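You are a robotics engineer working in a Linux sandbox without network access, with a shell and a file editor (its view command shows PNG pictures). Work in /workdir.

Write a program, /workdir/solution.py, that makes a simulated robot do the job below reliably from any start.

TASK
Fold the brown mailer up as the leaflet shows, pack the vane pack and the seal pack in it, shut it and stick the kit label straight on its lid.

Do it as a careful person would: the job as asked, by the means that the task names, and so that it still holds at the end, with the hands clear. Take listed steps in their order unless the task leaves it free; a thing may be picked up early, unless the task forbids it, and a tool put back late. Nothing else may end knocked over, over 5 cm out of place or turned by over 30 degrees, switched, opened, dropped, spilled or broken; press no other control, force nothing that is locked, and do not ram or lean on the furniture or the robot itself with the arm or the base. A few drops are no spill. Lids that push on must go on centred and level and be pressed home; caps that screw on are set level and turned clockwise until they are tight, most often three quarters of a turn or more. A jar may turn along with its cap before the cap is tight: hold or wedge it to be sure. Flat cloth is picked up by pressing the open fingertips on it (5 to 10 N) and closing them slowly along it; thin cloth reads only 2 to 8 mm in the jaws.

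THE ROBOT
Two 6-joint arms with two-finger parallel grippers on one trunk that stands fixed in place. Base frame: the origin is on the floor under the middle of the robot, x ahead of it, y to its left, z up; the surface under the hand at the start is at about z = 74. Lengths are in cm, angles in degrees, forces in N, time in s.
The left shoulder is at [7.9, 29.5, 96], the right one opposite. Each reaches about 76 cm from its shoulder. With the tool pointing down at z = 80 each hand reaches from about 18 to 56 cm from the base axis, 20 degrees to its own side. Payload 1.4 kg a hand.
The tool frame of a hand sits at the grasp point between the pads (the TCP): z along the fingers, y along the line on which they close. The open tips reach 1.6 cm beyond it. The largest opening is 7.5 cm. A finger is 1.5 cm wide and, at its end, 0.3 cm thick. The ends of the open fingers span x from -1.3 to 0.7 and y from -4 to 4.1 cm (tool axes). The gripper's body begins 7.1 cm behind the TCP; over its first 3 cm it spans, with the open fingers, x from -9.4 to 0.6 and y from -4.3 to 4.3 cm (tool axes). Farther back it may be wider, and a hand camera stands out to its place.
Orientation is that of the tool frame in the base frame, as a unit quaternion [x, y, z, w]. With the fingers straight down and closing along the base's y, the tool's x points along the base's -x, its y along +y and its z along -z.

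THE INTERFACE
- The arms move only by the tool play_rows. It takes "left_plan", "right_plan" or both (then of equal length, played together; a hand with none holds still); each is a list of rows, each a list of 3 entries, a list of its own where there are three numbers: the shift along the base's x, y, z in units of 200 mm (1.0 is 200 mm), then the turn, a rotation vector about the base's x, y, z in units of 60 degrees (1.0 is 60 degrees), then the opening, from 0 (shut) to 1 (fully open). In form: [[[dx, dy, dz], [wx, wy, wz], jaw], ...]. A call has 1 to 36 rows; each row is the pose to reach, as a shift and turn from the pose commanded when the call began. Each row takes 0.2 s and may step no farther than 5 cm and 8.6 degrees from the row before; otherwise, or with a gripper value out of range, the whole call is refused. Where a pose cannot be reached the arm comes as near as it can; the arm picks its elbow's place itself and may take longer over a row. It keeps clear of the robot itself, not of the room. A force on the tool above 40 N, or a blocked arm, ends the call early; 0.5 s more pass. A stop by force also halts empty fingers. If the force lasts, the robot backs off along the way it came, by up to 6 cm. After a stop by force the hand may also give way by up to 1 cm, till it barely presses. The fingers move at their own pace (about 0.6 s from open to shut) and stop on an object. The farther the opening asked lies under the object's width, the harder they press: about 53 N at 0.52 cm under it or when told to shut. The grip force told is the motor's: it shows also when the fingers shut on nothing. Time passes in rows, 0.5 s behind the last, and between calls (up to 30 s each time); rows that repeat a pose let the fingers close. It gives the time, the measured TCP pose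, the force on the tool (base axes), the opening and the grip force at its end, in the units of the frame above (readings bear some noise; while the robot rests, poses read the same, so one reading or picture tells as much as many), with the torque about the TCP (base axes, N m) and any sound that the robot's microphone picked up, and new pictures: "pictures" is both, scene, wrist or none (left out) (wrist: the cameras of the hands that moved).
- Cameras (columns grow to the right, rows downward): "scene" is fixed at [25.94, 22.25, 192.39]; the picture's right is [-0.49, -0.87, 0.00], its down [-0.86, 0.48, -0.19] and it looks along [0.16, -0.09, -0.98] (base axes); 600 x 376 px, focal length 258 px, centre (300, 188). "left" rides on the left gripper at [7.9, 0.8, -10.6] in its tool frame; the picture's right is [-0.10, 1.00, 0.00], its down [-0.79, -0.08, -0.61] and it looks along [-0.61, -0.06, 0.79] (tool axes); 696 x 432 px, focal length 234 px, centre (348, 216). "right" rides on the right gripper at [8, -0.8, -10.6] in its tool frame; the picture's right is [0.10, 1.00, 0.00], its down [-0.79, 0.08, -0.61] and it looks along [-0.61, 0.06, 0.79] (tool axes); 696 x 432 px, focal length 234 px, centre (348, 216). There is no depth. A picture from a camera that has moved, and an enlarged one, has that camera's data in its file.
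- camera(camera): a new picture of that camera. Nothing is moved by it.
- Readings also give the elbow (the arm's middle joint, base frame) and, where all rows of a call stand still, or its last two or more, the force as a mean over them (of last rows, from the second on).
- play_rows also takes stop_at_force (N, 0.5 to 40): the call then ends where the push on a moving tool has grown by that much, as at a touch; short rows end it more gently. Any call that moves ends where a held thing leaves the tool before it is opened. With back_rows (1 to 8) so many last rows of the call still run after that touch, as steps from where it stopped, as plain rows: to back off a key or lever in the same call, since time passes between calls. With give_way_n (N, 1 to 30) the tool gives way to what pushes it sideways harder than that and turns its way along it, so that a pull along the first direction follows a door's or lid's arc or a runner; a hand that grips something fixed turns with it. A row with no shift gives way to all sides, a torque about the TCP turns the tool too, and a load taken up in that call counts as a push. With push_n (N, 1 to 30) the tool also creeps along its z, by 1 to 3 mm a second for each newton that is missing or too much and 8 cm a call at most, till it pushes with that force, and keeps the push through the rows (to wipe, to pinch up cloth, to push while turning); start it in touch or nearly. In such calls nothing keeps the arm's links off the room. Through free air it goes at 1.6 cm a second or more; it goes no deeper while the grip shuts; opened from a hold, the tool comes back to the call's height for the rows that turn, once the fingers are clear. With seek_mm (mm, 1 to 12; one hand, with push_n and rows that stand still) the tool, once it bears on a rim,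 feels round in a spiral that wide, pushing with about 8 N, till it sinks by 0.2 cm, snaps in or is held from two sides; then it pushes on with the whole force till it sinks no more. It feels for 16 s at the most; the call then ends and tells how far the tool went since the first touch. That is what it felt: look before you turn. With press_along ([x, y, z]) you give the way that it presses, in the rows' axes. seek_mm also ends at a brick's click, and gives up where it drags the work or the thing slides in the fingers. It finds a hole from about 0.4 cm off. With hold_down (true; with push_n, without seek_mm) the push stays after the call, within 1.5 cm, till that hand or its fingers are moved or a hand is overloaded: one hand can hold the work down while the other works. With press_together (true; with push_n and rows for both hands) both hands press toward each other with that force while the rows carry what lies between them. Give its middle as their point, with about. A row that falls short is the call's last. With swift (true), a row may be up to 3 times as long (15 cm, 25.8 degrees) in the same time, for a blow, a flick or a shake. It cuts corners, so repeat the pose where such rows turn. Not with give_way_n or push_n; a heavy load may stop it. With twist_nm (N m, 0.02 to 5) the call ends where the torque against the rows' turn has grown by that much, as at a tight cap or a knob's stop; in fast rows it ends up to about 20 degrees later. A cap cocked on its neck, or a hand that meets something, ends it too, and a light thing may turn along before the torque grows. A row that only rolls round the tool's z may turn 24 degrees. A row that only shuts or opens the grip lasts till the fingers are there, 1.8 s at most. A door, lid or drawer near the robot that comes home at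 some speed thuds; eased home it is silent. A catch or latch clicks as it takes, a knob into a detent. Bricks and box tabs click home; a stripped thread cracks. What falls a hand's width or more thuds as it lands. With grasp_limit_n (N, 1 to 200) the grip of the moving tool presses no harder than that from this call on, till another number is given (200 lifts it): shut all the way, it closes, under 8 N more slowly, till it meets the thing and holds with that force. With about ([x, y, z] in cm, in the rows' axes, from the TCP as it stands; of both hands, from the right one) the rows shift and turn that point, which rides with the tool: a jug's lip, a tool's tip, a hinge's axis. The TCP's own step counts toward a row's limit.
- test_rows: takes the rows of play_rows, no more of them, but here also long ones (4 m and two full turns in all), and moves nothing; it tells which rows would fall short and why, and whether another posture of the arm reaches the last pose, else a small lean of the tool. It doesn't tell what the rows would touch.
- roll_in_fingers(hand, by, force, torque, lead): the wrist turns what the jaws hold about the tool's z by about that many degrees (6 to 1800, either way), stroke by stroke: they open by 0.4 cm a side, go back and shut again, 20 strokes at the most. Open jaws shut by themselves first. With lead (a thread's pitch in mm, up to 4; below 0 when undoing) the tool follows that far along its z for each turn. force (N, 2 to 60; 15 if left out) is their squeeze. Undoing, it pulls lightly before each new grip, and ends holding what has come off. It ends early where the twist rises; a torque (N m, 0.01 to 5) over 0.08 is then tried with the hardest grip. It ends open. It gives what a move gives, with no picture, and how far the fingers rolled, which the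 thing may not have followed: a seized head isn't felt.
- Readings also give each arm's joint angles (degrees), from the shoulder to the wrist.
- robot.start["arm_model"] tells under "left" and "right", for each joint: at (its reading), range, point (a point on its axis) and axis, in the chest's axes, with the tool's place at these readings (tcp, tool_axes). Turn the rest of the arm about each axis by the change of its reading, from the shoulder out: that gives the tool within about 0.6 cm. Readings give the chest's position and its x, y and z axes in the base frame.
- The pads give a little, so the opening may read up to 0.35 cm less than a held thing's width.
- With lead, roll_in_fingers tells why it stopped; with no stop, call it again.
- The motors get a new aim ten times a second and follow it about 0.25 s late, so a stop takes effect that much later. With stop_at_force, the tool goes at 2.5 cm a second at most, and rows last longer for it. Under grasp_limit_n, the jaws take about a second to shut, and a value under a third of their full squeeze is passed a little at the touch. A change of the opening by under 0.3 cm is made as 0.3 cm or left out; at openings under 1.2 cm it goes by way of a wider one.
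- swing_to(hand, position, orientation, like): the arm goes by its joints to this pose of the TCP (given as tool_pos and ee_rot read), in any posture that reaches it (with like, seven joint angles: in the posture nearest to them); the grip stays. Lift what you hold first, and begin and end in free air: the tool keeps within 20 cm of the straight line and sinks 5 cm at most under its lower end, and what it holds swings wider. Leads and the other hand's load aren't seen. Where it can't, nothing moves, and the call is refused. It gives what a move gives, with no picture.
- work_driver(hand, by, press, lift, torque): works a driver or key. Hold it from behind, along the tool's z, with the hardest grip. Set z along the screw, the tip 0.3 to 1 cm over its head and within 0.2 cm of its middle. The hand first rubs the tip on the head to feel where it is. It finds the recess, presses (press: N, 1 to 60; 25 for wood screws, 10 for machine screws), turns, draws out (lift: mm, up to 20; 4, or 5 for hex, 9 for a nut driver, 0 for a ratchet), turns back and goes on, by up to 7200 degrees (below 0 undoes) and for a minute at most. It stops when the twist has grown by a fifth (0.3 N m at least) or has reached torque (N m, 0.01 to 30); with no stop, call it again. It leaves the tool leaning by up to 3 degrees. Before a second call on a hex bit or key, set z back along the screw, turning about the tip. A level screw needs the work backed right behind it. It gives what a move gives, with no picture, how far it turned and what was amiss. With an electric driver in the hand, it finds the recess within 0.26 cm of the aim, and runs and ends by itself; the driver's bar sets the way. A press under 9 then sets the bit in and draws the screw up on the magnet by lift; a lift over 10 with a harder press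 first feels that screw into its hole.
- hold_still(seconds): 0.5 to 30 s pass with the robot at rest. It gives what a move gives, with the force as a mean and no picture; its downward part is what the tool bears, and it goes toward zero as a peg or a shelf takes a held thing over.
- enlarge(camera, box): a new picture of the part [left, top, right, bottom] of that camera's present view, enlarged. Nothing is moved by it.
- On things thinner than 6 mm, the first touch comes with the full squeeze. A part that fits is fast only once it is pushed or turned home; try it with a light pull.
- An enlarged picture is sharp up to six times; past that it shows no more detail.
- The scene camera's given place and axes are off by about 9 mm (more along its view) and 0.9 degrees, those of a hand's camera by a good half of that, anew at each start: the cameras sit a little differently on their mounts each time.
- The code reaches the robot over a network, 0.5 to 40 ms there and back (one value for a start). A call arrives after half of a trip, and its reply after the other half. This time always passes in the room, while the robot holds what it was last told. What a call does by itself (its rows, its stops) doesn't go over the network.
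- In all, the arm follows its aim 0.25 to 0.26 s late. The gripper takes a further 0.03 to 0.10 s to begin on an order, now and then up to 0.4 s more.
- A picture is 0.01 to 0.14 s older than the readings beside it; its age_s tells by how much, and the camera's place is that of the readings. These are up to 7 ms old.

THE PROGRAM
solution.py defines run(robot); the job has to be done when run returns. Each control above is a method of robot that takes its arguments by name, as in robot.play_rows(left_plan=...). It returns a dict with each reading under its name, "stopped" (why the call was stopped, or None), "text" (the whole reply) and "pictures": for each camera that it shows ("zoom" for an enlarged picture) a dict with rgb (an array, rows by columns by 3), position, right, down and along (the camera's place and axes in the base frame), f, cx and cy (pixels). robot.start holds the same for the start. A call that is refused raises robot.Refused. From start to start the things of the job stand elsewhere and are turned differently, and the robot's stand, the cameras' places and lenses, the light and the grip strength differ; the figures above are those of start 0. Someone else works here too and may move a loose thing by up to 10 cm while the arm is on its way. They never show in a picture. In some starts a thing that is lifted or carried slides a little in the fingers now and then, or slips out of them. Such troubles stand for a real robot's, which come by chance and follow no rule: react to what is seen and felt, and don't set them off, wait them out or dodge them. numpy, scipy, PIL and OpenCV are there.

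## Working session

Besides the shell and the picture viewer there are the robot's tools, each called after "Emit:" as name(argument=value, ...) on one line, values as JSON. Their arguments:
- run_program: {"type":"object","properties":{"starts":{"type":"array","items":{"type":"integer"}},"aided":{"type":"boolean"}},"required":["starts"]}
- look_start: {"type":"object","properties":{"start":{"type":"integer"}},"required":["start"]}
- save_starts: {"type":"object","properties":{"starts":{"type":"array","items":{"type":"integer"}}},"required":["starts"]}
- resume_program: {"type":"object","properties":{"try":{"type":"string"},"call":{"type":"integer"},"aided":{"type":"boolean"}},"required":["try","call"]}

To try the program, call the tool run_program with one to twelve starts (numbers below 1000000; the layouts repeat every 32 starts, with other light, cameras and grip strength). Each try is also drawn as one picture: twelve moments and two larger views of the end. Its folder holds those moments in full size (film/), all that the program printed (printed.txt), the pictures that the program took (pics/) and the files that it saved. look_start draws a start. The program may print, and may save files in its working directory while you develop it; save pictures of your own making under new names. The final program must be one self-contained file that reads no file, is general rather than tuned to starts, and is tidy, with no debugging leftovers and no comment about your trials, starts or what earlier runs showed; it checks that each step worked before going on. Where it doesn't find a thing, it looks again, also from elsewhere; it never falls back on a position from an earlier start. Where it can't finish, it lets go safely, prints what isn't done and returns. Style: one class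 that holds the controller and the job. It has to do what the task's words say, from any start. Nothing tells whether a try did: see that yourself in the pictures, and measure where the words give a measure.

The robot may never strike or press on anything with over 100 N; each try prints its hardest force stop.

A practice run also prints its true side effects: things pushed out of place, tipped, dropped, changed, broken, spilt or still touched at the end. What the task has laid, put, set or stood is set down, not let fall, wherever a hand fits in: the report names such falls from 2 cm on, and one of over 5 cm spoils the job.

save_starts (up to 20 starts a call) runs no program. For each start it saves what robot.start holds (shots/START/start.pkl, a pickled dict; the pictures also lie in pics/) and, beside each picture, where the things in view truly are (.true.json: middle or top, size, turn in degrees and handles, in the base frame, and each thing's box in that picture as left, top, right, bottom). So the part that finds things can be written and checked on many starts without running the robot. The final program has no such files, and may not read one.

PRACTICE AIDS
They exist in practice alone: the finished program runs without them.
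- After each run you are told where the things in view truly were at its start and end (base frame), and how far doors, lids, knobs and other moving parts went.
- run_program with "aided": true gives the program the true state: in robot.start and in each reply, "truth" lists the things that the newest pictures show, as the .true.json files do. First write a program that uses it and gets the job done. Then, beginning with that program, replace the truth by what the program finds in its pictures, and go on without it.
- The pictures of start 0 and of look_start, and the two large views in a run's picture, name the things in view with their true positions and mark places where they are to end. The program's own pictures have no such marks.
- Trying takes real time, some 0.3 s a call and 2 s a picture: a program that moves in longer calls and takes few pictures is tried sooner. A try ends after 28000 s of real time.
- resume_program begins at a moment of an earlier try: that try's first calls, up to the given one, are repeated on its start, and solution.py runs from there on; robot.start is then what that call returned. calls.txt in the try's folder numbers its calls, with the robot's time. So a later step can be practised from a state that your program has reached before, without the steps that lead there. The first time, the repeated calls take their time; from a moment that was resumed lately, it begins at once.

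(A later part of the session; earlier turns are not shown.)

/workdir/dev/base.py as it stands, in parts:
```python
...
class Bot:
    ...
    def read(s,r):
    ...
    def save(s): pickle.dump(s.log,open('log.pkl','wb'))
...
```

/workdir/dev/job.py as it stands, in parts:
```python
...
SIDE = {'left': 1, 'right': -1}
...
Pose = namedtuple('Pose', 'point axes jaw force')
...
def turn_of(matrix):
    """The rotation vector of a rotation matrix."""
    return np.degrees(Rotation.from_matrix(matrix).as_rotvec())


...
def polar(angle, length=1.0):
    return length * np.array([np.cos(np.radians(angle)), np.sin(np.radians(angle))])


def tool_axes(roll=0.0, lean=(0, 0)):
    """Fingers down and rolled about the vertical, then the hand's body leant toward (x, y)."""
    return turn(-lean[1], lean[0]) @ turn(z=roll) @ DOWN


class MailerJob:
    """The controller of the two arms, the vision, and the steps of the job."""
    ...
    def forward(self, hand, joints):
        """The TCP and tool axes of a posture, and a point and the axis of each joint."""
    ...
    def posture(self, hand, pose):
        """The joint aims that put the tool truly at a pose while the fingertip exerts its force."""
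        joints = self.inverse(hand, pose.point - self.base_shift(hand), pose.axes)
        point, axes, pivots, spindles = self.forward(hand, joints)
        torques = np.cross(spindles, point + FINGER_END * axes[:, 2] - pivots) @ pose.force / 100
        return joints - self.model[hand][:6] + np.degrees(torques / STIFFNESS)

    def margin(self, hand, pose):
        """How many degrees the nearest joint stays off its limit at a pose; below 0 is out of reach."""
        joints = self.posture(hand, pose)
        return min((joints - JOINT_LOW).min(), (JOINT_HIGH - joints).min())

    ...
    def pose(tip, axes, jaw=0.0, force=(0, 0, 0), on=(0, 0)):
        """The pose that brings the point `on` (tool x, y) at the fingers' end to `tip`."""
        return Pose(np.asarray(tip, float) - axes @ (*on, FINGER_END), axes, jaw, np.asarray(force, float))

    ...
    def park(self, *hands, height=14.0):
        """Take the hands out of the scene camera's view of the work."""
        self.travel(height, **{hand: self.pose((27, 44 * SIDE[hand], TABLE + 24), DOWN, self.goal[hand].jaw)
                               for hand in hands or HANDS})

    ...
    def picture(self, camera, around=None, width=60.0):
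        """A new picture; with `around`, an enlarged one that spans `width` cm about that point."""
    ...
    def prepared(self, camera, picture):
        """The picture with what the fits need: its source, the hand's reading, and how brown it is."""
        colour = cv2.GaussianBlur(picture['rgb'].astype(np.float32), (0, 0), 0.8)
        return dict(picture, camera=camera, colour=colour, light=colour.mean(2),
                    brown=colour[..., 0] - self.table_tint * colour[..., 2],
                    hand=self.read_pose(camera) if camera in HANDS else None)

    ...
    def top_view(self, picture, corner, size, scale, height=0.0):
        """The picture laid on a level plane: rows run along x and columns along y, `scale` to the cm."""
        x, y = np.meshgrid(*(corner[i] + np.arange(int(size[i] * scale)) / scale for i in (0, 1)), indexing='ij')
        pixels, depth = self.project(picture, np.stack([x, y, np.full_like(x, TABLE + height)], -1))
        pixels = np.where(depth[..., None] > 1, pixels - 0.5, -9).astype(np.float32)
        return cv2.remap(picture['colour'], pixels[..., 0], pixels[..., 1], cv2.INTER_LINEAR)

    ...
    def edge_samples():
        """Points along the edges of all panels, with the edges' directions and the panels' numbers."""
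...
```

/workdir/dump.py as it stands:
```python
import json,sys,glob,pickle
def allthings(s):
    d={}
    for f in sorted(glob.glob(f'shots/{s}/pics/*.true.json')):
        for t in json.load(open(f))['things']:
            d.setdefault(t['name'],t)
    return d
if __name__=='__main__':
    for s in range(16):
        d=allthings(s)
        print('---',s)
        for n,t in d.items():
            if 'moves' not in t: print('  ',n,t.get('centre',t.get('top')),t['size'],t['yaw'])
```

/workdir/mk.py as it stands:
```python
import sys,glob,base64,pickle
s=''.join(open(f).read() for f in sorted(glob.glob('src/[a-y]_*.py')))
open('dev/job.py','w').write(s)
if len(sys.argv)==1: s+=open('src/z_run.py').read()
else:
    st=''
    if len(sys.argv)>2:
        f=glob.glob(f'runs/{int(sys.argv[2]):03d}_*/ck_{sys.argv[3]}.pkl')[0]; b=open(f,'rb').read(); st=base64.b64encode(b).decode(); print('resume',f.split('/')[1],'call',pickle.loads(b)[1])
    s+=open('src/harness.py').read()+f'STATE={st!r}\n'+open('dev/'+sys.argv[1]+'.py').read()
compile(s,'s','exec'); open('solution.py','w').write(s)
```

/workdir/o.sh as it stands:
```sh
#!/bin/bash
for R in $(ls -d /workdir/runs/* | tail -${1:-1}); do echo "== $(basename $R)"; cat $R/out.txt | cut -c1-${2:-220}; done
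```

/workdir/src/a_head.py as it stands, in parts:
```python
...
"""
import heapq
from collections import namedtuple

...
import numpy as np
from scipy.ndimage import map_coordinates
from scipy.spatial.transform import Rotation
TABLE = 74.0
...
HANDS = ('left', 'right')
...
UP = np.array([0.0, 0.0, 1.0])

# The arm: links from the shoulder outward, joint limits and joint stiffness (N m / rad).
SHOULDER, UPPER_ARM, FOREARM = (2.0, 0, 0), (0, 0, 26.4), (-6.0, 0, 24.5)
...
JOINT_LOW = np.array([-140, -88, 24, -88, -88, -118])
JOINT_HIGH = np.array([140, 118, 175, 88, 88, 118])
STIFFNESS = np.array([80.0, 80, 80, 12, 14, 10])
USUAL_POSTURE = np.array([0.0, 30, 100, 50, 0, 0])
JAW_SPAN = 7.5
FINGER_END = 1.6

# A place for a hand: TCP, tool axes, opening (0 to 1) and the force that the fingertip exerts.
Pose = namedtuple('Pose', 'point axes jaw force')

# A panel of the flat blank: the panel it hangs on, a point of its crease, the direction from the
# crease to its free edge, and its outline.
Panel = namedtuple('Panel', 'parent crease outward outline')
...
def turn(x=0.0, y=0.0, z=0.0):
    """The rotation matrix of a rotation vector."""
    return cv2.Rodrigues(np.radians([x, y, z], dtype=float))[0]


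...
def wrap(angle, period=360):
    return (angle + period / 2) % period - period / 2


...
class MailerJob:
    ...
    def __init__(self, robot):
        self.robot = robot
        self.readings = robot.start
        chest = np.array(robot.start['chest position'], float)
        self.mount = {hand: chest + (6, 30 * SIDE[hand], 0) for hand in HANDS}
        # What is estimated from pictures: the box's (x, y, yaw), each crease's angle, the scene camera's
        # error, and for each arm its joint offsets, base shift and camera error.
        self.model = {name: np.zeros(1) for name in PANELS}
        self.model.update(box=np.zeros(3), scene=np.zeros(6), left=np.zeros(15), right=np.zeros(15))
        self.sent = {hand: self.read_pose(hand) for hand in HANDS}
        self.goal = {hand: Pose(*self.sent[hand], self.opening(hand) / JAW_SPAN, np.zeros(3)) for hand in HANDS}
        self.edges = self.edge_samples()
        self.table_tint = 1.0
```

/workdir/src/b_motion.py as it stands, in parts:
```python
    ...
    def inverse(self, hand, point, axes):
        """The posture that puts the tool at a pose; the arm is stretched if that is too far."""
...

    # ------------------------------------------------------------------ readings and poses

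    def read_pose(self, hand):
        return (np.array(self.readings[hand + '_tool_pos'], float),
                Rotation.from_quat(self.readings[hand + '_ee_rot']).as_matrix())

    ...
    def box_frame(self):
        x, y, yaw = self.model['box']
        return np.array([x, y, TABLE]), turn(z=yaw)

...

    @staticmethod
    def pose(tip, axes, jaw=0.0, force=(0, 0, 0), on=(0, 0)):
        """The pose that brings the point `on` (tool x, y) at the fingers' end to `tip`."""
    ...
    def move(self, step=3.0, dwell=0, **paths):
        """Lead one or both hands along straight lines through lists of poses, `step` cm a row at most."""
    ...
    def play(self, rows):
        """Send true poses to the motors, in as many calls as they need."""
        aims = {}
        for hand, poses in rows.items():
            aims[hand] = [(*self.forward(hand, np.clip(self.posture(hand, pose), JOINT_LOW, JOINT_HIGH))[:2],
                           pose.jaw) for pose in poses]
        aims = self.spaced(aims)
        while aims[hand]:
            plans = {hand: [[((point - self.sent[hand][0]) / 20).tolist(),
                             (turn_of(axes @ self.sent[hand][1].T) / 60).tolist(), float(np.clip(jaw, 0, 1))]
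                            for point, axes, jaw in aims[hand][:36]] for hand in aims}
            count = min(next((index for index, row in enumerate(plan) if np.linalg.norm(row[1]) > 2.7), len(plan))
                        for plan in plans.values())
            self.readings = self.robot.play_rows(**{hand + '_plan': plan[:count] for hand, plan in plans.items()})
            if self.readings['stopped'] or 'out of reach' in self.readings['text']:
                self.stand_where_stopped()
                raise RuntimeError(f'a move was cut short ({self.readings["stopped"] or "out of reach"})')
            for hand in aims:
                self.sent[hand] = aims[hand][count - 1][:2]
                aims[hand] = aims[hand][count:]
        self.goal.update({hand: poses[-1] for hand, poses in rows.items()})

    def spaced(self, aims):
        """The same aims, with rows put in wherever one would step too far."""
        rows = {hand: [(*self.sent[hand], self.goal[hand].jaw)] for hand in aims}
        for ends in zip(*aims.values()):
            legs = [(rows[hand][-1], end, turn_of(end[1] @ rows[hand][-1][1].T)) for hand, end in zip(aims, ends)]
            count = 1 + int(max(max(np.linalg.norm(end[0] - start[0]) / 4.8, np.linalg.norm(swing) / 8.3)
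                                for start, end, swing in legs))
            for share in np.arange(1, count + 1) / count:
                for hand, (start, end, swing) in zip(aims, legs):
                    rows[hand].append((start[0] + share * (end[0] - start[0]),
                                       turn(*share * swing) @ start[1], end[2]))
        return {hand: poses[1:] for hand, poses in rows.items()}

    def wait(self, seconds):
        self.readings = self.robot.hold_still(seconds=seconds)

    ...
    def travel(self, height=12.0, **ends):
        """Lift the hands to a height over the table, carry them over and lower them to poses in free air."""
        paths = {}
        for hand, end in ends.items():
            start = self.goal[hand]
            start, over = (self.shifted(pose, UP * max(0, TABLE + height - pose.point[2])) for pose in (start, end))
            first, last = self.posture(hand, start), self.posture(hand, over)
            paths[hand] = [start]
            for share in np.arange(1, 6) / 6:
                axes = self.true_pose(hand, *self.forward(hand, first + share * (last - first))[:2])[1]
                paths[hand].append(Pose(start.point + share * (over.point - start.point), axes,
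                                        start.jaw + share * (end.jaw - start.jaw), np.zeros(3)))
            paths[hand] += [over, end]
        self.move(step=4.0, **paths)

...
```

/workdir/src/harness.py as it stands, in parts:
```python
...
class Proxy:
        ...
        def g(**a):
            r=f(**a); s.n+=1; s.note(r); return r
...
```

```bash
cd /workdir && cat > dev/off.py <<'E'
import sys,pickle,json,glob
sys.path.insert(0,'/workdir/dev')
from job import *
from PIL import Image
np.set_printoptions(precision=2,suppress=True,linewidth=200)
class Fake:
    def __init__(s,n):
        s.start=pickle.load(open(f'/workdir/shots/{n}/start.pkl','rb'))
    def camera(s,camera): return s.start
def job(n): return MailerJob(Fake(n))
E
python - <<'E'
import sys; sys.path.insert(0,'dev')
from off import *
ims=[]
for n in range(16):
    j=job(n); p=j.picture('scene')
    v=j.top_view(p,(5,-65),(90,135),3)[::-1,::-1].astype(np.uint8).copy()
    cv2.putText(v,str(n),(3,15),0,.6,(255,0,0),2)
    ims.append(v)
Image.fromarray(np.vstack([np.hstack(ims[i:i+4]) for i in range(0,16,4)])).save('m.png')
E
```

```text
(no output)
```

View /workdir/m.png

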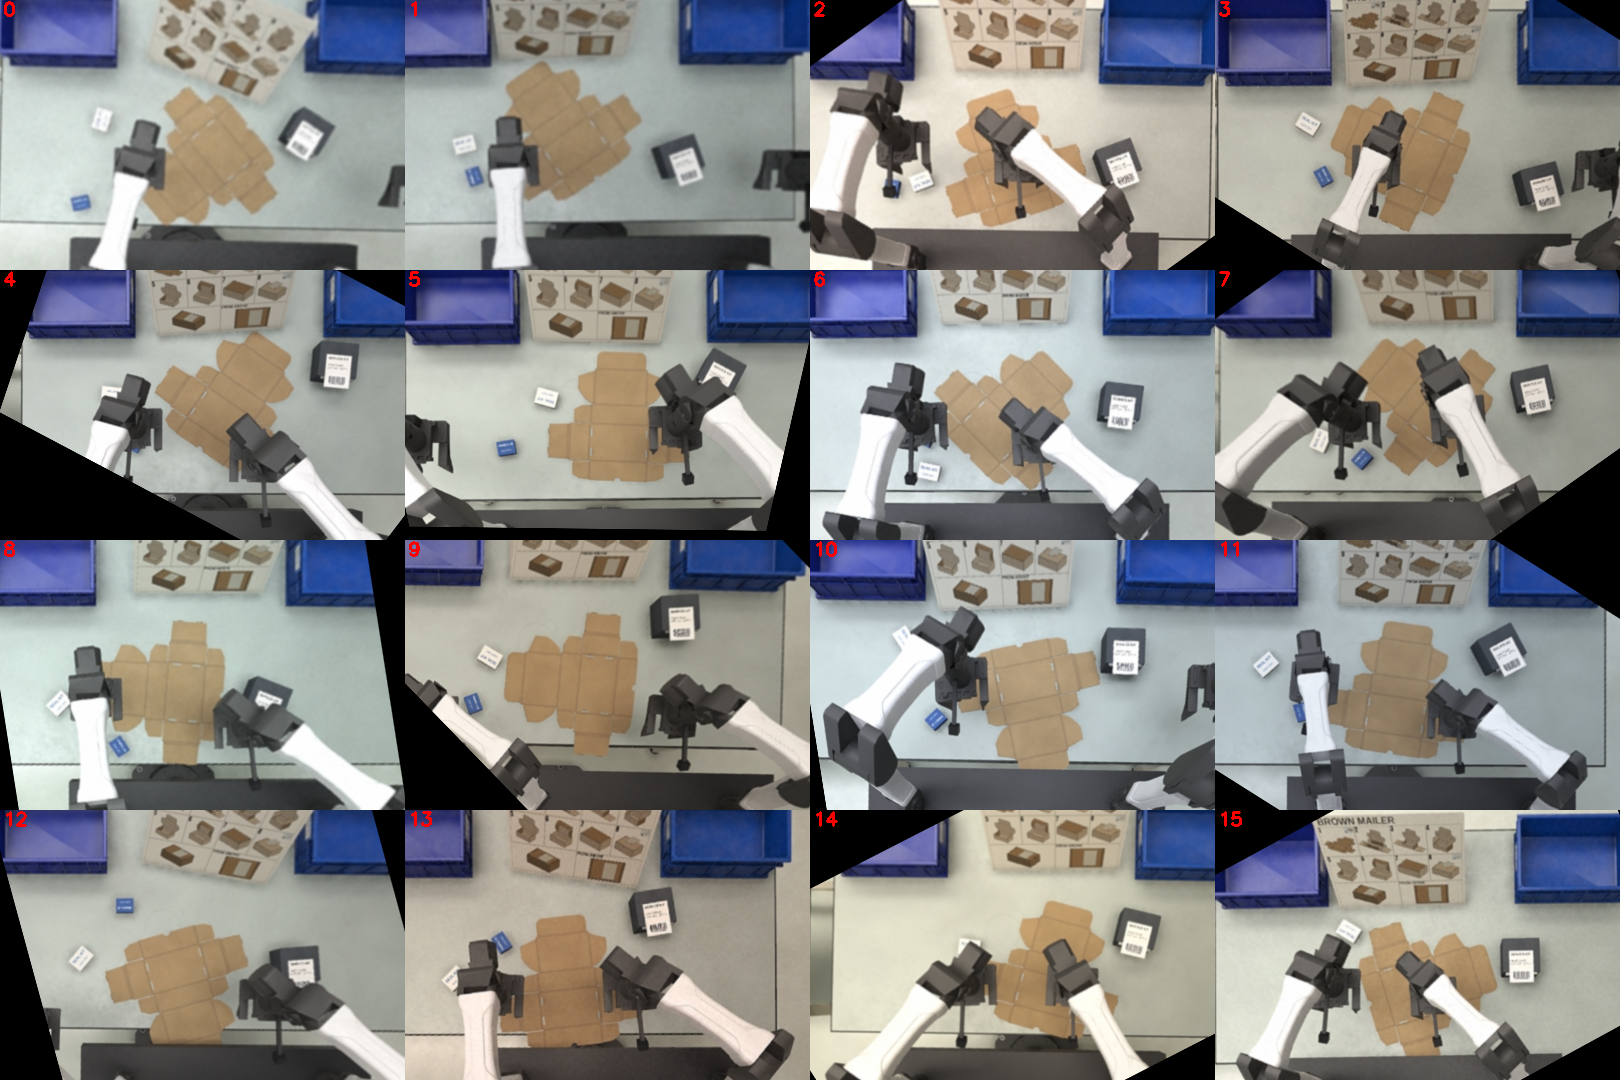

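```bash
cd /workdir && python - <<'E'
import sys; sys.path.insert(0,'dev')
from off import *
from dump import allthings
ims=[]
for n in range(16):
    j=job(n); T=allthings(n); row=[]
    for name,cams in(('vane pack',('scene','left')),('seal pack',('scene','left')),('kit label',('scene','right'))):
        for c in cams:
            p=j.prepared(c,j.robot.start['pictures'][c])
            t=T.get(name)
            if t is None: row.append(np.zeros((110,110,3),np.uint8)); continue
            ce=np.array(t['centre']); w=22 if name=='kit label' else 15.72
            row.append(j.top_view(p,ce[:2]-w/2,(w,w),110.01/w,ce[2]-74+(.9 if 'pack' in name else 0))[::-1,::-1].astype(np.uint8))
    ims.append(np.hstack(row))
Image.fromarray(np.hstack([np.vstack(ims[:8]),np.vstack(ims[8:])])).save('m.png')
E
```

```text
(no output)
```

View /workdir/m.png

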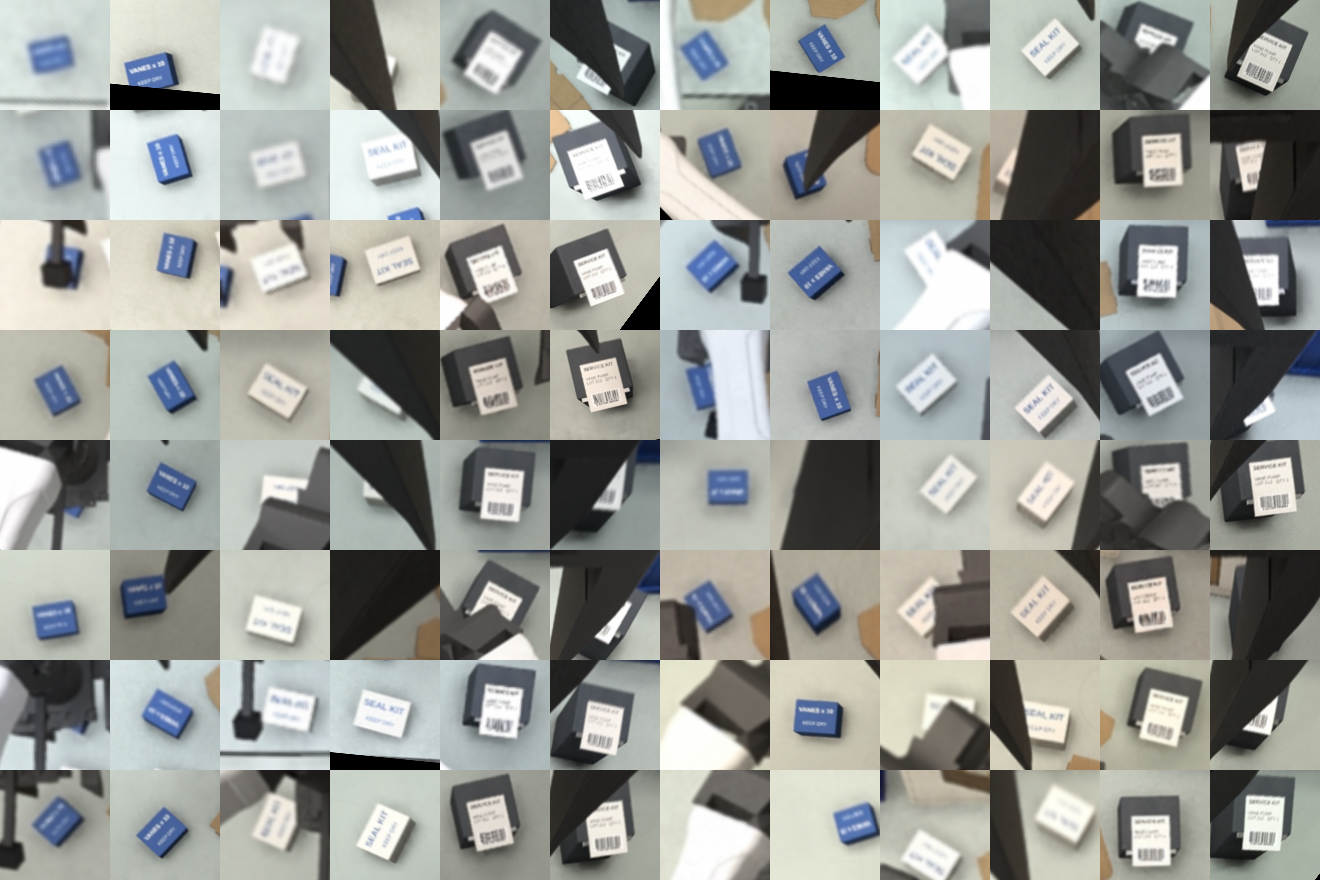

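```bash
cd /workdir && cat > dev/x3.py <<'E'
def experiment(j):
    rng=np.random.default_rng(1); L=[]
    j.park(); j.robot.note=lambda r:None
    def row(h,p): return [[((p.point-j.sent[h][0])/20).tolist(),(turn_of(p.axes@j.sent[h][1].T)/60).tolist(),p.jaw]]
    def rp(h,tip):
        while 1:
            p=j.pose(tip(),tool_axes(rng.uniform(-150,150),polar(rng.uniform(0,360),rng.uniform(0,55))),float(rng.choice([0,1.])))
            if j.margin(h,p)>5: return p
    for i in range(350):
        p=rp('left',lambda:(rng.uniform(20,36),rng.uniform(-8,35),rng.uniform(74,86)))
        t=j.robot.test_rows(left_plan=row('left',p))['text']; L.append(({'left':tuple(p)},t))
    for i in range(550):
        c=np.array([rng.uniform(36,44),rng.uniform(-4,4),78]); d=np.r_[polar(rng.uniform(30,150),rng.uniform(2,10)),rng.uniform(-3,3)]
        P={h:rp(h,lambda:c+s*d+rng.normal(size=3)) for h,s in SIDE.items()}
        t=j.robot.test_rows(**{h+'_plan':row(h,p) for h,p in P.items()})['text']; L.append(({h:tuple(p) for h,p in P.items()},t))
    pickle.dump(L,open('tr.pkl','wb'))
E
python mk.py x3
```

```text
(no output)
```

Emit:
run_program(starts=[5], aided=true)

```text
start 5: the program ran to its end; ended at 23 s after 901 calls; force stops 0; side effects: none; picture: runs/028_start5/film.png
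truly, at the start (base frame, cm): brown mailer middle [38.9, -1.4, 74.1], turned -93.0 degrees; vane pack middle [37.3, 35.7, 74.9], turned -81.0 degrees; brown mailer inside top [39.3, -1.4, 74.3], turned -93.0 degrees; seal pack middle [53.7, 22.4, 74.8], turned 74.0 degrees; kit label middle [55.7, -31.2, 81.5], turned -119.0 degrees; brown mailer right front ear middle [29.1, -13.2, 74.1], turned to -0.0 degrees (shut 90.0, open 0.0); brown mailer right outer wall middle [38.3, -14.4, 74.1], turned to 0.0 degrees (shut 90.0, open 0.0); brown mailer right wall top middle [38.2, -18.0, 74.1], turned to 0.0 degrees (shut 90.0, open 0.0); brown mailer front wall middle [29.6, -0.9, 74.1], turned to 0.0 degrees (shut 90.0, open 0.0); brown mailer right inner wall middle [38.0, -21.5, 74.1], turned to 0.0 degrees (shut 90.0, open 0.0); brown mailer right back ear middle [47.6, -14.0, 74.1], turned to 0.0 degrees (shut 90.0, open 0.0); brown mailer back wall middle [48.3, -1.8, 74.1], turned to -0.0 degrees (shut 90.0, open 0.0); brown mailer left front ear middle [30.2, 11.3, 74.1], turned to -0.0 degrees (shut 90.0, open 0.0); brown mailer left outer wall middle [39.5, 11.7, 74.1], turned to 0.0 degrees (shut 90.0, open 0.0); brown mailer right lid wing middle [57.1, -13.3, 74.1], turned to 0.0 degrees (shut 90.0, open 0.0); brown mailer lid middle [57.5, -2.2, 74.1], turned to -0.0 degrees (shut 90.0, open 0.0)
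truly, at the end (base frame, cm): brown mailer middle [38.9, -1.4, 74.1], turned -93.0 degrees; vane pack middle [37.3, 35.7, 74.9], turned -81.0 degrees; brown mailer inside top [39.3, -1.4, 74.3], turned -93.0 degrees; seal pack middle [53.7, 22.4, 74.8], turned 74.0 degrees; kit label middle [55.7, -31.2, 81.5], turned -119.0 degrees; brown mailer right inner wall middle [38.0, -21.5, 74.1], turned to 0.0 degrees (shut 90.0, open 0.0); brown mailer left inner wall middle [39.8, 18.8, 74.1], turned to 0.0 degrees (shut 90.0, open 0.0); brown mailer right wall top middle [38.2, -18.0, 74.1], turned to 0.0 degrees (shut 90.0, open 0.0); brown mailer left wall top middle [39.7, 15.3, 74.1], turned to 0.0 degrees (shut 90.0, open 0.0); brown mailer right front ear middle [29.1, -13.2, 74.1], turned to -0.0 degrees (shut 90.0, open 0.0); label feeder middle [58.6, -32.8, 77.7], turned -119.0 degrees; brown mailer left front ear middle [30.2, 11.3, 74.1], turned to -0.0 degrees (shut 90.0, open 0.0); brown mailer right outer wall middle [38.3, -14.4, 74.1], turned to 0.0 degrees (shut 90.0, open 0.0); brown mailer left outer wall middle [39.5, 11.7, 74.1], turned to 0.0 degrees (shut 90.0, open 0.0); brown mailer right back ear middle [47.6, -14.0, 74.1], turned to 0.0 degrees (shut 90.0, open 0.0)
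truly, parts that move: brown mailer right front ear turns from 90 (shut) to 0 (open) degrees: -0 at the start, -0 to -0 on the way, -0 at the end; brown mailer right outer wall turns from 90 (shut) to 0 (open) degrees: 0 at the start, 0 to 0 on the way, 0 at the end; brown mailer right wall top turns from 90 (shut) to 0 (open) degrees: 0 at the start, 0 to 0 on the way, 0 at the end; brown mailer front wall turns from 90 (shut) to 0 (open) degrees: 0 at the start, 0 to 0 on the way, 0 at the end; brown mailer right inner wall turns from 90 (shut) to 0 (open) degrees: 0 at the start, 0 to 0 on the way, 0 at the end; brown mailer right back ear turns from 90 (shut) to 0 (open) degrees: 0 at the start, 0 to 0 on the way, 0 at the end; brown mailer back wall turns from 90 (shut) to 0 (open) degrees: -0 at the start, -0 to -0 on the way, -0 at the end; brown mailer left front ear turns from 90 (shut) to 0 (open) degrees: -0 at the start, -0 to -0 on the way, -0 at the end
```

```bash
cd /workdir && ./o.sh 1; python - <<'E'
import pickle,glob,re,collections
L=pickle.load(open(glob.glob('runs/*/tr.pkl')[0],'rb'))
for part in(L[:350],L[350:]):
    c=collections.Counter(re.sub(r'-?[\d.]+','N',t) for _,t in part)
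    for k,v in c.most_common(7): print(v,repr(k[:420]))
E
```

```text
== 028_start5
real 137 cpu 5
293 'every row is in reach'
39 "left hand would fall short: row N (row N: the arm would meet the robot's body; short by N cm and N degrees; no clear posture reaches the last pose from here; it does with the tool turned by [N, N, N] degrees about the base axes)"
16 "left hand would fall short: row N (row N: the arm would meet the robot's body; short by N cm and N degrees; no clear posture reaches the last pose from here)"
2 "left hand would fall short: row N (row N: the arm would meet the robot's body; short by N cm and N degrees; another posture of the arm reaches the last pose)"
316 'every row is in reach'
210 'left hand would fall short: row N (row N: the arm would meet the other arm; short by N cm and N degrees; another posture of the arm reaches the last pose)\nright hand would fall short: row N (row N: the arm would meet the other arm; short by N cm and N degrees; another posture of the arm reaches the last pose)'
19 'left hand would fall short: row N (row N: the arm would meet the other arm; short by N cm and N degrees; another posture of the arm reaches the last pose)'
4 'right hand would fall short: row N (row N: the arm would meet the other arm; short by N cm and N degrees; another posture of the arm reaches the last pose)'
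1 "left hand would fall short: row N (row N: the arm would meet the robot's body; short by N cm and N degrees; no clear posture reaches the last pose from here; it does with the tool turned by [N, N, N] degrees about the base axes)"
```

```bash
cd /workdir && cat > dev/fitsph.py <<'E'
import sys; sys.path.insert(0,'dev')
from off import *
from scipy.optimize import minimize
L=pickle.load(open(glob.glob('runs/*/tr.pkl')[0],'rb')); j=job(5)
S=np.array([(0,0,.6,1),(-1.2,0,-2,1.7),(-3,0,-5,2.7),(-2.5,0,-10,4.3),(-6.5,0,-10,4.3),(8,0,-10.6,2.5),(3.5,0,-12,2),(-4.4,0,-16.6,4.5)])
def cen(h,p):
    p=Pose(*p); q=j.posture(h,p); _,_,pv,_=j.forward(h,q)
    c=np.r_[S[:,:3],S[:3,:3]]; w=p.jaw*3.75; c[:3,1]=w; c[-3:,1]=-w
    return np.r_[p.point+c@p.axes.T,[pv[3],pv[3]*.7+pv[2]*.3]]
def rad(r): return np.r_[r[:8],r[:3],r[8:10]]
r0=np.r_[S[:,3],4.5,4]
A=L[350:]; D=np.array([np.linalg.norm(cen('left',P['left'])[:,None]-cen('right',P['right']),axis=2) for P,t in A]); y=np.array(['other' in t for P,t in A])
def gap(r): R=rad(r); return (D-R[:,None]-R).min((1,2))
def loss(r): return np.logaddexp(0,np.where(y,1,-1)*(gap(r)-r[10])/.5).sum()+((r[:10]-r0)**2).sum()
r=minimize(loss,np.r_[r0,1],method='Powell').x; g=gap(r); print(r); print('hit',np.sort(g[y])[-12:],'free',np.sort(g[~y])[:12])
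B=L[:350]; C=np.array([cen('left',P['left']) for P,t in B]); y=np.array(['body' in t for P,t in B]); R=rad(r)
def gb(b):
    d=np.maximum(np.maximum(C[...,0]-b[0],0),0); dz=np.maximum(np.maximum(C[...,2]-b[1],b[2]-C[...,2]),0)
    return (np.hypot(d,dz)-R).min(1)
b=minimize(lambda b:np.logaddexp(0,np.where(y,1,-1)*(gb(b)-r[10])/.5).sum(),[17,91,80],method='Powell').x; g=gb(b); print(b,'hit',np.sort(g[y])[-12:],'free',np.sort(g[~y])[:12])
E
python dev/fitsph.py
```

```text
[ 2.06  1.05  2.33  3.98  3.64  1.65  1.19  6.22  4.45  4.59 -1.13]
hit [0.94 1.08 1.21 1.77 1.92 1.96 2.39 2.9  2.93 3.23 4.12 4.3 ] free [-10.32  -8.21  -8.1   -8.08  -7.57  -7.32  -7.14  -6.95  -6.5   -6.38  -5.85  -5.04]
[18.08 85.81 80.98] hit [-1.45 -1.37 -1.32 -1.05 -0.87 -0.62 -0.5  -0.08  0.18  0.33  0.94  1.15] free [-4.64 -3.8  -2.7  -2.06 -1.49 -1.27 -1.14 -1.11 -1.07 -0.88 -0.71 -0.68]
```

```bash
cd /workdir && cat >> dev/fitsph.py <<'E'
R=rad(r0); y=np.array(['other' in t for P,t in A]); G=D-R[:,None]-R; g=G.min((1,2))
for lo in range(-9,10,1): m=(g>=lo)&(g<lo+1); print(lo,m.sum(),y[m].sum(),end=' | ')
print()
for i in np.argsort(g+100*y)[:8]: print('free',g[i].round(1),np.unravel_index(G[i].argmin(),G[i].shape),(G[i]<0).sum())
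for i in np.argsort(-g+100*~y)[:8]: print('hit',g[i].round(1),np.unravel_index(G[i].argmin(),G[i].shape),A[i][1][60:110])
y=np.array(['body' in t for P,t in B]); g=gb([17.5,91,80])
for lo in range(-6,8,1): m=(g>=lo)&(g<lo+1); print(lo,m.sum(),y[m].sum(),end=' | ')
E
python dev/fitsph.py | tail -19 | sed 's/np.int64//g'
```

```text
[18.08 85.81 80.98] hit [-1.45 -1.37 -1.32 -1.05 -0.87 -0.62 -0.5  -0.08  0.18  0.33  0.94  1.15] free [-4.64 -3.8  -2.7  -2.06 -1.49 -1.27 -1.14 -1.11 -1.07 -0.88 -0.71 -0.68]
-9 0 0 | -8 10 8 | -7 21 19 | -6 30 24 | -5 43 38 | -4 50 39 | -3 49 36 | -2 45 27 | -1 37 15 | 0 36 11 | 1 31 5 | 2 32 6 | 3 28 2 | 4 21 3 | 5 18 0 | 6 17 0 | 7 22 0 | 8 13 0 | 9 11 0 | 
free -7.7 ((3), (4)) 23
free -7.0 ((7), (4)) 13
free -6.9 ((7), (7)) 23
free -6.8 ((11), (11)) 14
free -5.8 ((4), (4)) 13
free -5.5 ((5), (3)) 6
free -5.4 ((3), (6)) 13
free -5.1 ((7), (3)) 19
hit 4.9 ((5), (4))  the other arm; short by 6.4 cm and 3.0 degrees; a
hit 4.5 ((4), (0))  the other arm; short by 0.5 cm and 1.0 degrees; a
hit 4.1 ((7), (11))  the other arm; short by 8.0 cm and 16.0 degrees; 
hit 3.9 ((11), (11))  the other arm; short by 1.0 cm and 3.0 degrees; a
hit 3.4 ((4), (9))  the other arm; short by 4.8 cm and 7.0 degrees; a
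hit 2.8 ((7), (5))  the other arm; short by 1.1 cm and 3.0 degrees; a
hit 2.5 ((7), (4))  the other arm; short by 2.8 cm and 6.0 degrees; a
hit 2.4 ((4), (4))  the other arm; short by 0.6 cm and 0.0 degrees; a
-6 0 0 | -5 12 12 | -4 7 6 | -3 44 32 | -2 18 3 | -1 17 1 | 0 28 1 | 1 28 2 | 2 26 0 | 3 21 0 | 4 17 0 | 5 27 0 | 6 25 0 | 7 22 0 | 
```

```bash
cd /workdir && ls -t dev/*.py | head -30 | tr '\n' ' '; for f in $(ls -t dev/e*.py | head -3); do echo "== $f"; cat $f; done; ls runs | tr '\n' ' '
```

```text
dev/fitsph.py dev/job.py dev/x3.py dev/off.py dev/x2.py dev/x1.py dev/calib3.py dev/calib2.py dev/calib.py dev/lay.py dev/e6.py dev/base.py dev/e7.py dev/t3.py dev/e5.py dev/t2.py dev/util.py dev/e4.py dev/wrap.py dev/e3.py dev/e2.py dev/e1.py dev/t1.py == dev/e6.py
def run(robot):
    b=Bot(robot)
    m=b.truth['brown mailer']; c=np.array(m['centre']); c[2]=74; B=rz(m['yaw'])
    W=lambda x,y,z: c+B@[x,y,z]
    RL=rx(-25)@DOWN
    b.go(left=(T(W(-1,0,2),RL),RL,0))
    b.go(left=(T(W(-1,0,0),RL),RL,0),step=0.5)
    b.go(left=(*ff(b,'left',T(W(-1,0,0.3),RL),RL,[0,0,-18]),0),step=0.5)
    def show(tag):
        b.cam('scene'); t=b.truth; p,R=b.pose('right')
        print(f'{b.last["clock"]:.0f}',tag,B.T@(p+R@[0,0,1.6]-c),b.force('right'),[t[n]['now'] if n in b.seen else None for n in ('right outer wall','right wall top','right inner wall')],t['brown mailer']['centre'],t['brown mailer']['tilt'],t['brown mailer']['yaw'])
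    def P(x,z,t=0,f=0,a=0): 
        R=rx(t)@rz(-3)@DOWN
        return (*ff(b,'right',T(W(x,0,z),R,0.3,0),R,B@[-f*np.cos(np.radians(a)),0,-f*np.sin(np.radians(a))]),0)
    b.go(right=P(24.5,2,-5))
    b.go(right=P(24.5,-0.8,-5),step=.5)
    b.go(right=[P(23.1,-.4,-5),P(23.1,-.4,-5,7)],step=0.5)
    show('push')
    for z,x,t in ((3,22.6,-15),(4,22.2,-20),(2,22.9,-10),(1,23.2,-5)):
        b.go(right=P(x,z,t,6,z*4),step=.5); show('lift')
    b.go(right=[P(24.5,1,-5)],step=.5); show('rel')
    b.go(right=[P(25,1.5,40),P(25,-.2,40),P(22.5,-.2,40,3)],step=.5); show('wedge')
    b.go(right=[P(22,3,45,3)],step=.5); show('wedge up')
    b.go(right=[P(20.5,5,50,3)],step=.5); show('wedge up')
    if b.truth['right wall top']['now']<8: return
    A=lambda a,r=5,t=55:P(9.8+r*np.cos(np.radians(a))+.15*np.sin(np.radians(a)),r*np.sin(np.radians(a)),t)
    b.go(right=[P(19,6,55),P(16,5,55),P(15,3.5,55)],step=1); show('under')
    for a,wait in ((70,0),(95,0),(95,20),(95,0),(120,0),(120,20),(150,0),(150,20),(175,0),(175,20)):
        t=lambda x:55 if x<80 else max(15,55-(x-80)*.5)
        b.go(right=[A(x,5,t(x)) for x in list(np.arange(35,a,15))+[a]],step=1.5); show(f'{a} {wait}')
        if wait: b.read(robot.hold_still(seconds=wait)); show('waited')
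        b.go(right=[A(x,5,t(x)) for x in np.arange(a,24,-15)]+[P(18,2,55),P(23,2,55)],step=1.5); show('   rel')
        b.go(right=P(16,2,55),step=2)
== dev/e7.py
def run(robot):
    b=Bot(robot)
    m=b.truth['brown mailer']; c=np.array(m['centre']); c[2]=74; B=rz(m['yaw'])
    W=lambda x,y,z: c+B@[x,y,z]
    RL=rx(-25)@DOWN
    b.go(left=(T(W(1,0,2),RL),RL,0))
    b.go(left=(T(W(1,0,0),RL),RL,0),step=0.5)
    b.go(left=(*ff(b,'left',T(W(1,0,0.3),RL),RL,[0,0,-18]),0),step=0.5)
    def edge():
        a=np.radians(np.cumsum([b.truth[n]['now'] for n in ('right outer wall','right wall top','right inner wall')]))
        return np.sin(a)@[6.5,.7,6.3]
    for kind,tilt,g,F in (('y',0,0,6),('y',-10,0,6),('y',10,0,6),('y',3,0.9,6),('x',0,0,6),('y',0,0,3),('y',0,0,10),('y',10,0.9,6)):
        RR=rx(tilt)@rz(-3)@DOWN if kind=='y' else rx(tilt)@rz(-93)@DOWN
        oy=-3.75*g if g else (0.3 if kind=='y' else 0); ox=0.6 if kind=='x' else 0
        def P(x,z,f=0):
            p=T(W(x,0,z),RR,oy,ox)
            return (*ff(b,'right',p,RR,B@[-f,0,0]),g)
        tip=lambda:B.T@(b.pose('right')[0]+b.pose('right')[1]@[ox,oy,1.6]-c)
        b.go(right=P(22,2)); b.go(right=P(22,-0.8),step=.5); b.go(right=P(22,1.5)); b.go(right=P(24.5,1.5))
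        b.go(right=P(24.5,-0.6),step=.5)
        z0=tip()[2]
        b.go(right=[P(23.3,z0-.3),P(23.3,z0-.3,F)],step=0.5,pictures='wrist')
        print(kind,tilt,g,F,f'z0={z0:.2f}',b.truth['brown mailer']['centre'])
        s=''
        for z in (None,0,.25,.5,.75,1.0,1.5,2.2,3):
            if z is not None: b.go(right=P(23.3-z*z/20,z0+z,F),pictures='wrist')
            t=tip(); s+=f' [{t[0]:.2f} {t[2]-z0:.2f} {edge():.2f}]'
        print(s)
        b.go(right=[P(25,3)])
== dev/e5.py
def run(robot):
    b=Bot(robot)
    def T(p,R,y=0,x=0): return np.array(p,float)-R@[x,y,1.6]
    for h,sg,pos in (('left',1,[40,27]),('right',-1,[36,-30])):
        for R in (DOWN,rz(-70*sg)@DOWN,rx(-30*sg)@DOWN):
            P=lambda x,y,z:{h:(T([pos[0]+x,pos[1]+y,74+z],R),R,0)}
            b.go(**P(0,0,2),pictures='wrist')
            b.go(**P(0,0,-1),step=.5,hold=2)
            b.go(**P(0,0,-3),step=1,hold=2,pictures='wrist')
            for d in ((1.5,0),(-1.5,0),(0,1.5),(0,-1.5)):
                b.go(**P(*d,-3),step=1,hold=2)
            b.go(**P(0,0,8))
        b.go(**{h:(np.array([30,42*sg,100.]),DOWN,1)})
    for h,sg in (('left',1),('right',-1)):
        for p,R in (([38,5*sg,88],DOWN),([38,5*sg,80],DOWN),([38,5*sg,80],rz(-60*sg)@DOWN),([38,5*sg,80],rz(-120*sg)@DOWN),([38,5*sg,80],rz(40*sg)@DOWN),([38,5*sg,80],rx(-35*sg)@DOWN),([48,5*sg,80],ry(-25)@DOWN),([30,15*sg,80],DOWN),([34,-5*sg,80],DOWN)):
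            b.go(**{h:(np.array(p,float),R,0)},pictures='wrist')
        b.go(**{h:(np.array([30,42*sg,100.]),DOWN,1)})
002_start4 003_start5 004_start4 005_start5 006_start5 007_start5 008_start5 009_start5 010_start5 011_start5 012_start5 013_start9 014_start9 015_start9 016_start9 017_start9 018_start5 019_start5 020_start5 021_start5 022_start5 023_start5 024_start5 025_start9 026_start9 027_start5 027_start9 028_start5 
```

```bash
cd /workdir && python - <<'E'
s=open('src/a_head.py').read()
s=s.replace("import heapq\n","").replace("from scipy.ndimage import map_coordinates","from scipy.ndimage import distance_transform_edt, map_coordinates, minimum_filter")
s=s.replace("""# The arm: links from the shoulder outward, joint limits and joint stiffness (N m / rad).""","""PACKS = {'seal pack': (7.0, 5.2, 1.7), 'vane pack': (5.8, 4.6, 1.8)}
LABEL = (10.0, 7.6, 7.5)
FEEDER = (12.0, 11.8, 7.5)
ROOM_CORNER, ROOM_SIZE = np.array([0, -70, TABLE]), (90, 145, 40)

# The arm: links from the shoulder outward, joint limits, stiffness (N m / rad) and the lag by friction.""")
s=s.replace("""USUAL_POSTURE =""","""FRICTION = np.array([0.15, 0.33, 0.2, 0.28, 0.19, 0.21])
USUAL_POSTURE =""")
s=s.replace("""FINGER_END = 1.6
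""","""FINGER_END = 1.6

# Balls (x, y, z, radius; tool axes) that enclose a finger and the rest of a hand.
FINGER_BALLS = np.array([(0, 0, 0.8, 0.8), (-1.2, 0, -2, 1.7), (-3, 0, -5, 2.7)])
HAND_BALLS = np.array([(-2.5, 0, -10, 4.3), (-6.5, 0, -10, 4.3), (8, 0, -10.6, 2.5), (3.5, 0, -12, 2),
                       (-4.4, 0, -16.6, 5)])
""")
s=s.replace("""        self.edges = self.edge_samples()
""","""        self.slack = {hand: np.zeros(6) for hand in HANDS}
        self.sag = {hand: np.zeros(6) for hand in HANDS}
        self.aim = {hand: self.inverse(hand, *self.sent[hand]) for hand in HANDS}
        self.edges = self.edge_samples()
        self.things = {}
        self.backdrop = np.zeros(ROOM_SIZE[:2], bool)
        self.room = None
""")
open('src/a_head.py','w').write(s)

s=open('src/b_motion.py').read()
s=s.replace("""        aims = {}
        for hand, poses in rows.items():
            aims[hand] = [(*self.forward(hand, np.clip(self.posture(hand, pose), JOINT_LOW, JOINT_HIGH))[:2],
                           pose.jaw) for pose in poses]
        aims = self.spaced(aims)
        while aims[hand]:
""","""        aims = self.spaced({hand: [self.motor_aim(hand, pose) for pose in poses] for hand, poses in rows.items()})
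        while any(aims.values()):
""")
s=s.replace("""    def spaced(self, aims):""","""    def motor_aim(self, hand, pose):
        \"\"\"What to command next for a pose: each joint is led by its friction, in the way that it moves.\"\"\"
        joints = self.posture(hand, pose) + self.sag[hand]
        self.slack[hand] = np.clip(self.slack[hand] + 2 * (joints - self.aim[hand]), -FRICTION, FRICTION)
        self.aim[hand] = joints
        return *self.forward(hand, np.clip(joints + self.slack[hand], JOINT_LOW, JOINT_HIGH))[:2], pose.jaw

    def trim(self, *hands):
        \"\"\"In free air, make up for what the joints' readings still lack.\"\"\"
        self.wait(0.5)
        for hand in hands:
            lack = self.posture(hand, self.goal[hand]) - self.inverse(hand, *self.read_pose(hand))
            self.sag[hand] = np.clip(self.sag[hand] + lack, -1, 1)
        self.move(dwell=1, **{hand: self.goal[hand] for hand in hands})

    def spaced(self, aims):""")
s=s.replace("""            start = self.goal[hand]
            start, over = (self.shifted(pose, UP * max(0, TABLE + height - pose.point[2])) for pose in (start, end))
""","""            self.sag[hand] = np.zeros(6)
            start, over = (self.shifted(pose, UP * max(0, TABLE + height - pose.point[2]))
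                           for pose in (self.goal[hand], end))
""")
s=s.replace("""    # ------------------------------------------------------------------ readings and poses
""","""    def balls(self, hand, pose):
        \"\"\"The centres and radii of balls that enclose a hand and its wrist at a pose.\"\"\"
        spread = np.array([0, pose.jaw * JAW_SPAN / 2, 0, 0])
        balls = np.vstack([FINGER_BALLS + spread, FINGER_BALLS - spread, HAND_BALLS])
        elbow, wrist = self.forward(hand, self.inverse(hand, pose.point, pose.axes))[2][2:4]
        return (np.vstack([pose.point + balls[:, :3] @ pose.axes.T, wrist, 0.7 * wrist + 0.3 * elbow]),
                np.r_[balls[:, 3], 4.5, 4.5])

    @staticmethod
    def gap(first, second):
        \"\"\"The room between two sets of balls.\"\"\"
        return (np.linalg.norm(first[0][:, None] - second[0], axis=2) - first[1][:, None] - second[1]).min()

    def ease(self, hand, pose):
        \"\"\"How well a pose can be taken, in cm: the least of its room to other things and its joint margin / 3.\"\"\"
        centres, radii = self.balls(hand, pose)
        return min(self.margin(hand, pose) / 3, (self.room_at(centres) - radii).min())

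    # ------------------------------------------------------------------ readings and poses
""")
s=s.replace("""    @staticmethod
    def shifted(""","""    def carried(self, pose, box):
        \"\"\"The pose that lies as this one does to the box, once the box is at (x, y, yaw).\"\"\"
        origin, axes = self.box_frame()
        spin = turn(z=box[2]) @ axes.T
        return Pose((*box[:2], TABLE) + spin @ (pose.point - origin), spin @ pose.axes, pose.jaw, spin @ pose.force)

    @staticmethod
    def shifted(""")
open('src/b_motion.py','w').write(s)
E
cat > src/d_things.py <<'E'

    # ------------------------------------------------------------------ the other things

    def find_rectangle(self, picture, around, span, size, shade):
        """The (x, y, yaw) of the rectangle whose four edges show best in a `shade` of the picture, and how well.

        `size` is its length, width and height over the table; `span` is the side of the square searched.
        """
        middle, yaws = np.array(around[:2], float), np.arange(0, 180, 5)
        for scale, side in ((2.5, span + size[0]), (10, 1.3 * size[0] + 2)):
            corner = middle - side / 2
            view = shade(self.top_view(picture, corner, (side, side), scale, size[2]))
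            view = cv2.GaussianBlur(view, (0, 0), max(0.8, 0.12 * scale))
            slopes = np.stack(np.gradient(view), -1) * scale
            slopes /= np.hypot(np.linalg.norm(slopes, axis=2, keepdims=True), 0.25)
            half = int(0.7 * size[0] * scale)
            results = []
            for yaw in yaws:
                edges = []
                for quarter in range(4):
                    normal, along = polar(yaw + 90 * quarter), polar(yaw + 90 * quarter + 90)
                    ends = [half + scale * (normal * size[quarter % 2] / 2 + along * end * size[1 - quarter % 2])
                            for end in (-0.42, 0.42)]
                    line = np.zeros((2 * half + 1,) * 2, np.uint8)
                    cv2.line(line, *(np.round(end[::-1] * 16).astype(int) for end in ends), 255, 1, cv2.LINE_AA, 4)
                    inward = -slopes @ normal - 0.5 * np.abs(slopes @ along)
                    edges.append(cv2.filter2D(inward, -1, line / line.sum()))
                scores = (np.min(edges, 0) + np.mean(edges, 0)) / 2
                best = np.unravel_index(scores.argmax(), scores.shape)
                results.append((scores.max(), *(corner + np.array(best) / scale), yaw))
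            score, x, y, yaw = max(results)
            middle, yaws = np.array([x, y]), yaw + np.arange(-5, 5.1, 0.5)
        return np.array([x, y, yaw]), score

    @staticmethod
    def whiteness(view):
        """Brightness with thin print wiped out."""
        size = 2 * (len(view) > 90 and view.shape[0] < 175) + 3
        return cv2.morphologyEx(np.log(view[..., 0] + 20), cv2.MORPH_CLOSE, np.ones((size, size), np.uint8))

    @staticmethod
    def blueness(view):
        return np.clip((view[..., 2] - view[..., 0]) / 150, 0.1, None)
E
cat > dev/t4.py <<'E'
import sys; sys.path.insert(0,'dev')
from off import *
from dump import allthings
for n in range(16):
    j=job(n); T=allthings(n); s=f'{n:2d}'
    for name,cams in(('vane pack',('scene','left')),('seal pack',('scene','left')),('kit label',('scene','right'))):
        for c in cams:
            p=j.prepared(c,j.robot.start['pictures'][c]); t=T.get(name)
            if t is None: continue
            ce=np.array(t['centre'])
            r,sc=j.find_rectangle(p,((43,35) if 'pack' in name else (47,-30)) if c=='scene' else ce,50 if c=='scene' else 20,PACKS.get(name,LABEL),j.blueness if name[0]=='v' else j.whiteness)
            s+=f' | {np.linalg.norm(r[:2]-ce[:2]):4.1f} {wrap(r[2]-t["yaw"],180):3.0f} {sc:.2f}'
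    print(s)
E
python mk.py x1 && time python dev/t4.py
```

```text
 0 |  0.5  -0 0.74 |  3.4  -1 0.63 |  0.1  -2 0.64 |  3.3  27 0.15 |  1.7  88 0.89 |  2.2 -88 0.32
 1 |  0.7   2 0.71 |  1.1  -1 0.94 |  0.5   1 0.73 |  1.4  -1 0.62 |  0.9 -90 0.88 |  2.0 -88 0.61
 2 | 39.3 -76 0.28 |  3.1  -4 0.85 |  1.2  -2 0.67 |  2.4  -4 0.81 |  0.4 -90 0.90 |  1.2 -90 0.91
 3 |  0.9   0 0.84 |  1.0   2 0.89 |  1.0   1 0.87 | 12.2 -46 0.14 |  0.4 -90 0.95 |  0.2  89 0.88
 4 |  2.0 -63 0.07 |  1.5   0 0.93 | 20.1 -19 0.20 |  6.2 -49 0.16 |  1.5  90 0.96 |  2.2  86 0.22
 5 |  2.2   0 0.91 |  3.1  -1 0.82 |  2.1   0 0.87 |  7.3  54 0.14 |  0.4  74 0.21 | 13.4 -69 0.14
 6 |  3.3  86 0.04 |  0.4  -4 0.91 |  2.2   0 0.81 |  0.4  -4 0.90 |  1.4  90 0.93 |  2.6  86 0.93
 7 |  0.6  -0 0.83 |  1.2  -2 0.94 |  0.5   4 0.73 |  1.1  -4 0.88 |  0.9 -90 0.93 |  1.0  85 0.70
 8 |  1.3   0 0.85 |  0.9  -2 0.91 |  1.8  -0 0.77 |  1.4  -2 0.87 | 13.4  36 0.20 |  1.3  86 0.84
 9 |  1.8  -0 0.87 |  3.0  -1 0.40 |  2.0  -1 0.88 | 15.3  30 0.21 |  1.8  89 0.95 |  3.4 -84 0.43
10 |  1.4  -1 0.90 |  1.4  -3 0.93 | 17.5 -33 0.19 |  7.4 -74 0.12 |  0.9  90 0.93 |  1.4 -84 0.53
11 |  1.8  -7 0.40 |  1.7   4 0.95 |  1.3  -0 0.87 |  2.8   2 0.89 |  0.1 -90 0.94 |  8.7 -76 0.15
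12 |  2.3  -0 0.86 | 13.2  -5 0.04 |  2.4   0 0.85 |  0.5   4 0.81 |  8.1  85 0.29 |  2.3 -86 0.38
13 |  0.9  -0 0.74 |  1.3   4 0.75 | 16.8 -49 0.22 |  0.7   4 0.88 |  0.8 -89 0.95 | 11.0 -13 0.47
14 | 36.8 -89 0.00 |  1.3  -4 0.90 | 24.6 -84 0.22 |  1.1  -4 0.46 |  2.0  90 0.93 | 11.0  62 0.13
15 | 31.5  75 0.10 |  4.5   1 0.84 |  4.7   0 0.84 |  3.4   3 0.73 |  3.4 -89 0.93 |  0.2  86 0.49
real	0m36.068s
user	0m35.955s
sys	0m0.156s
```

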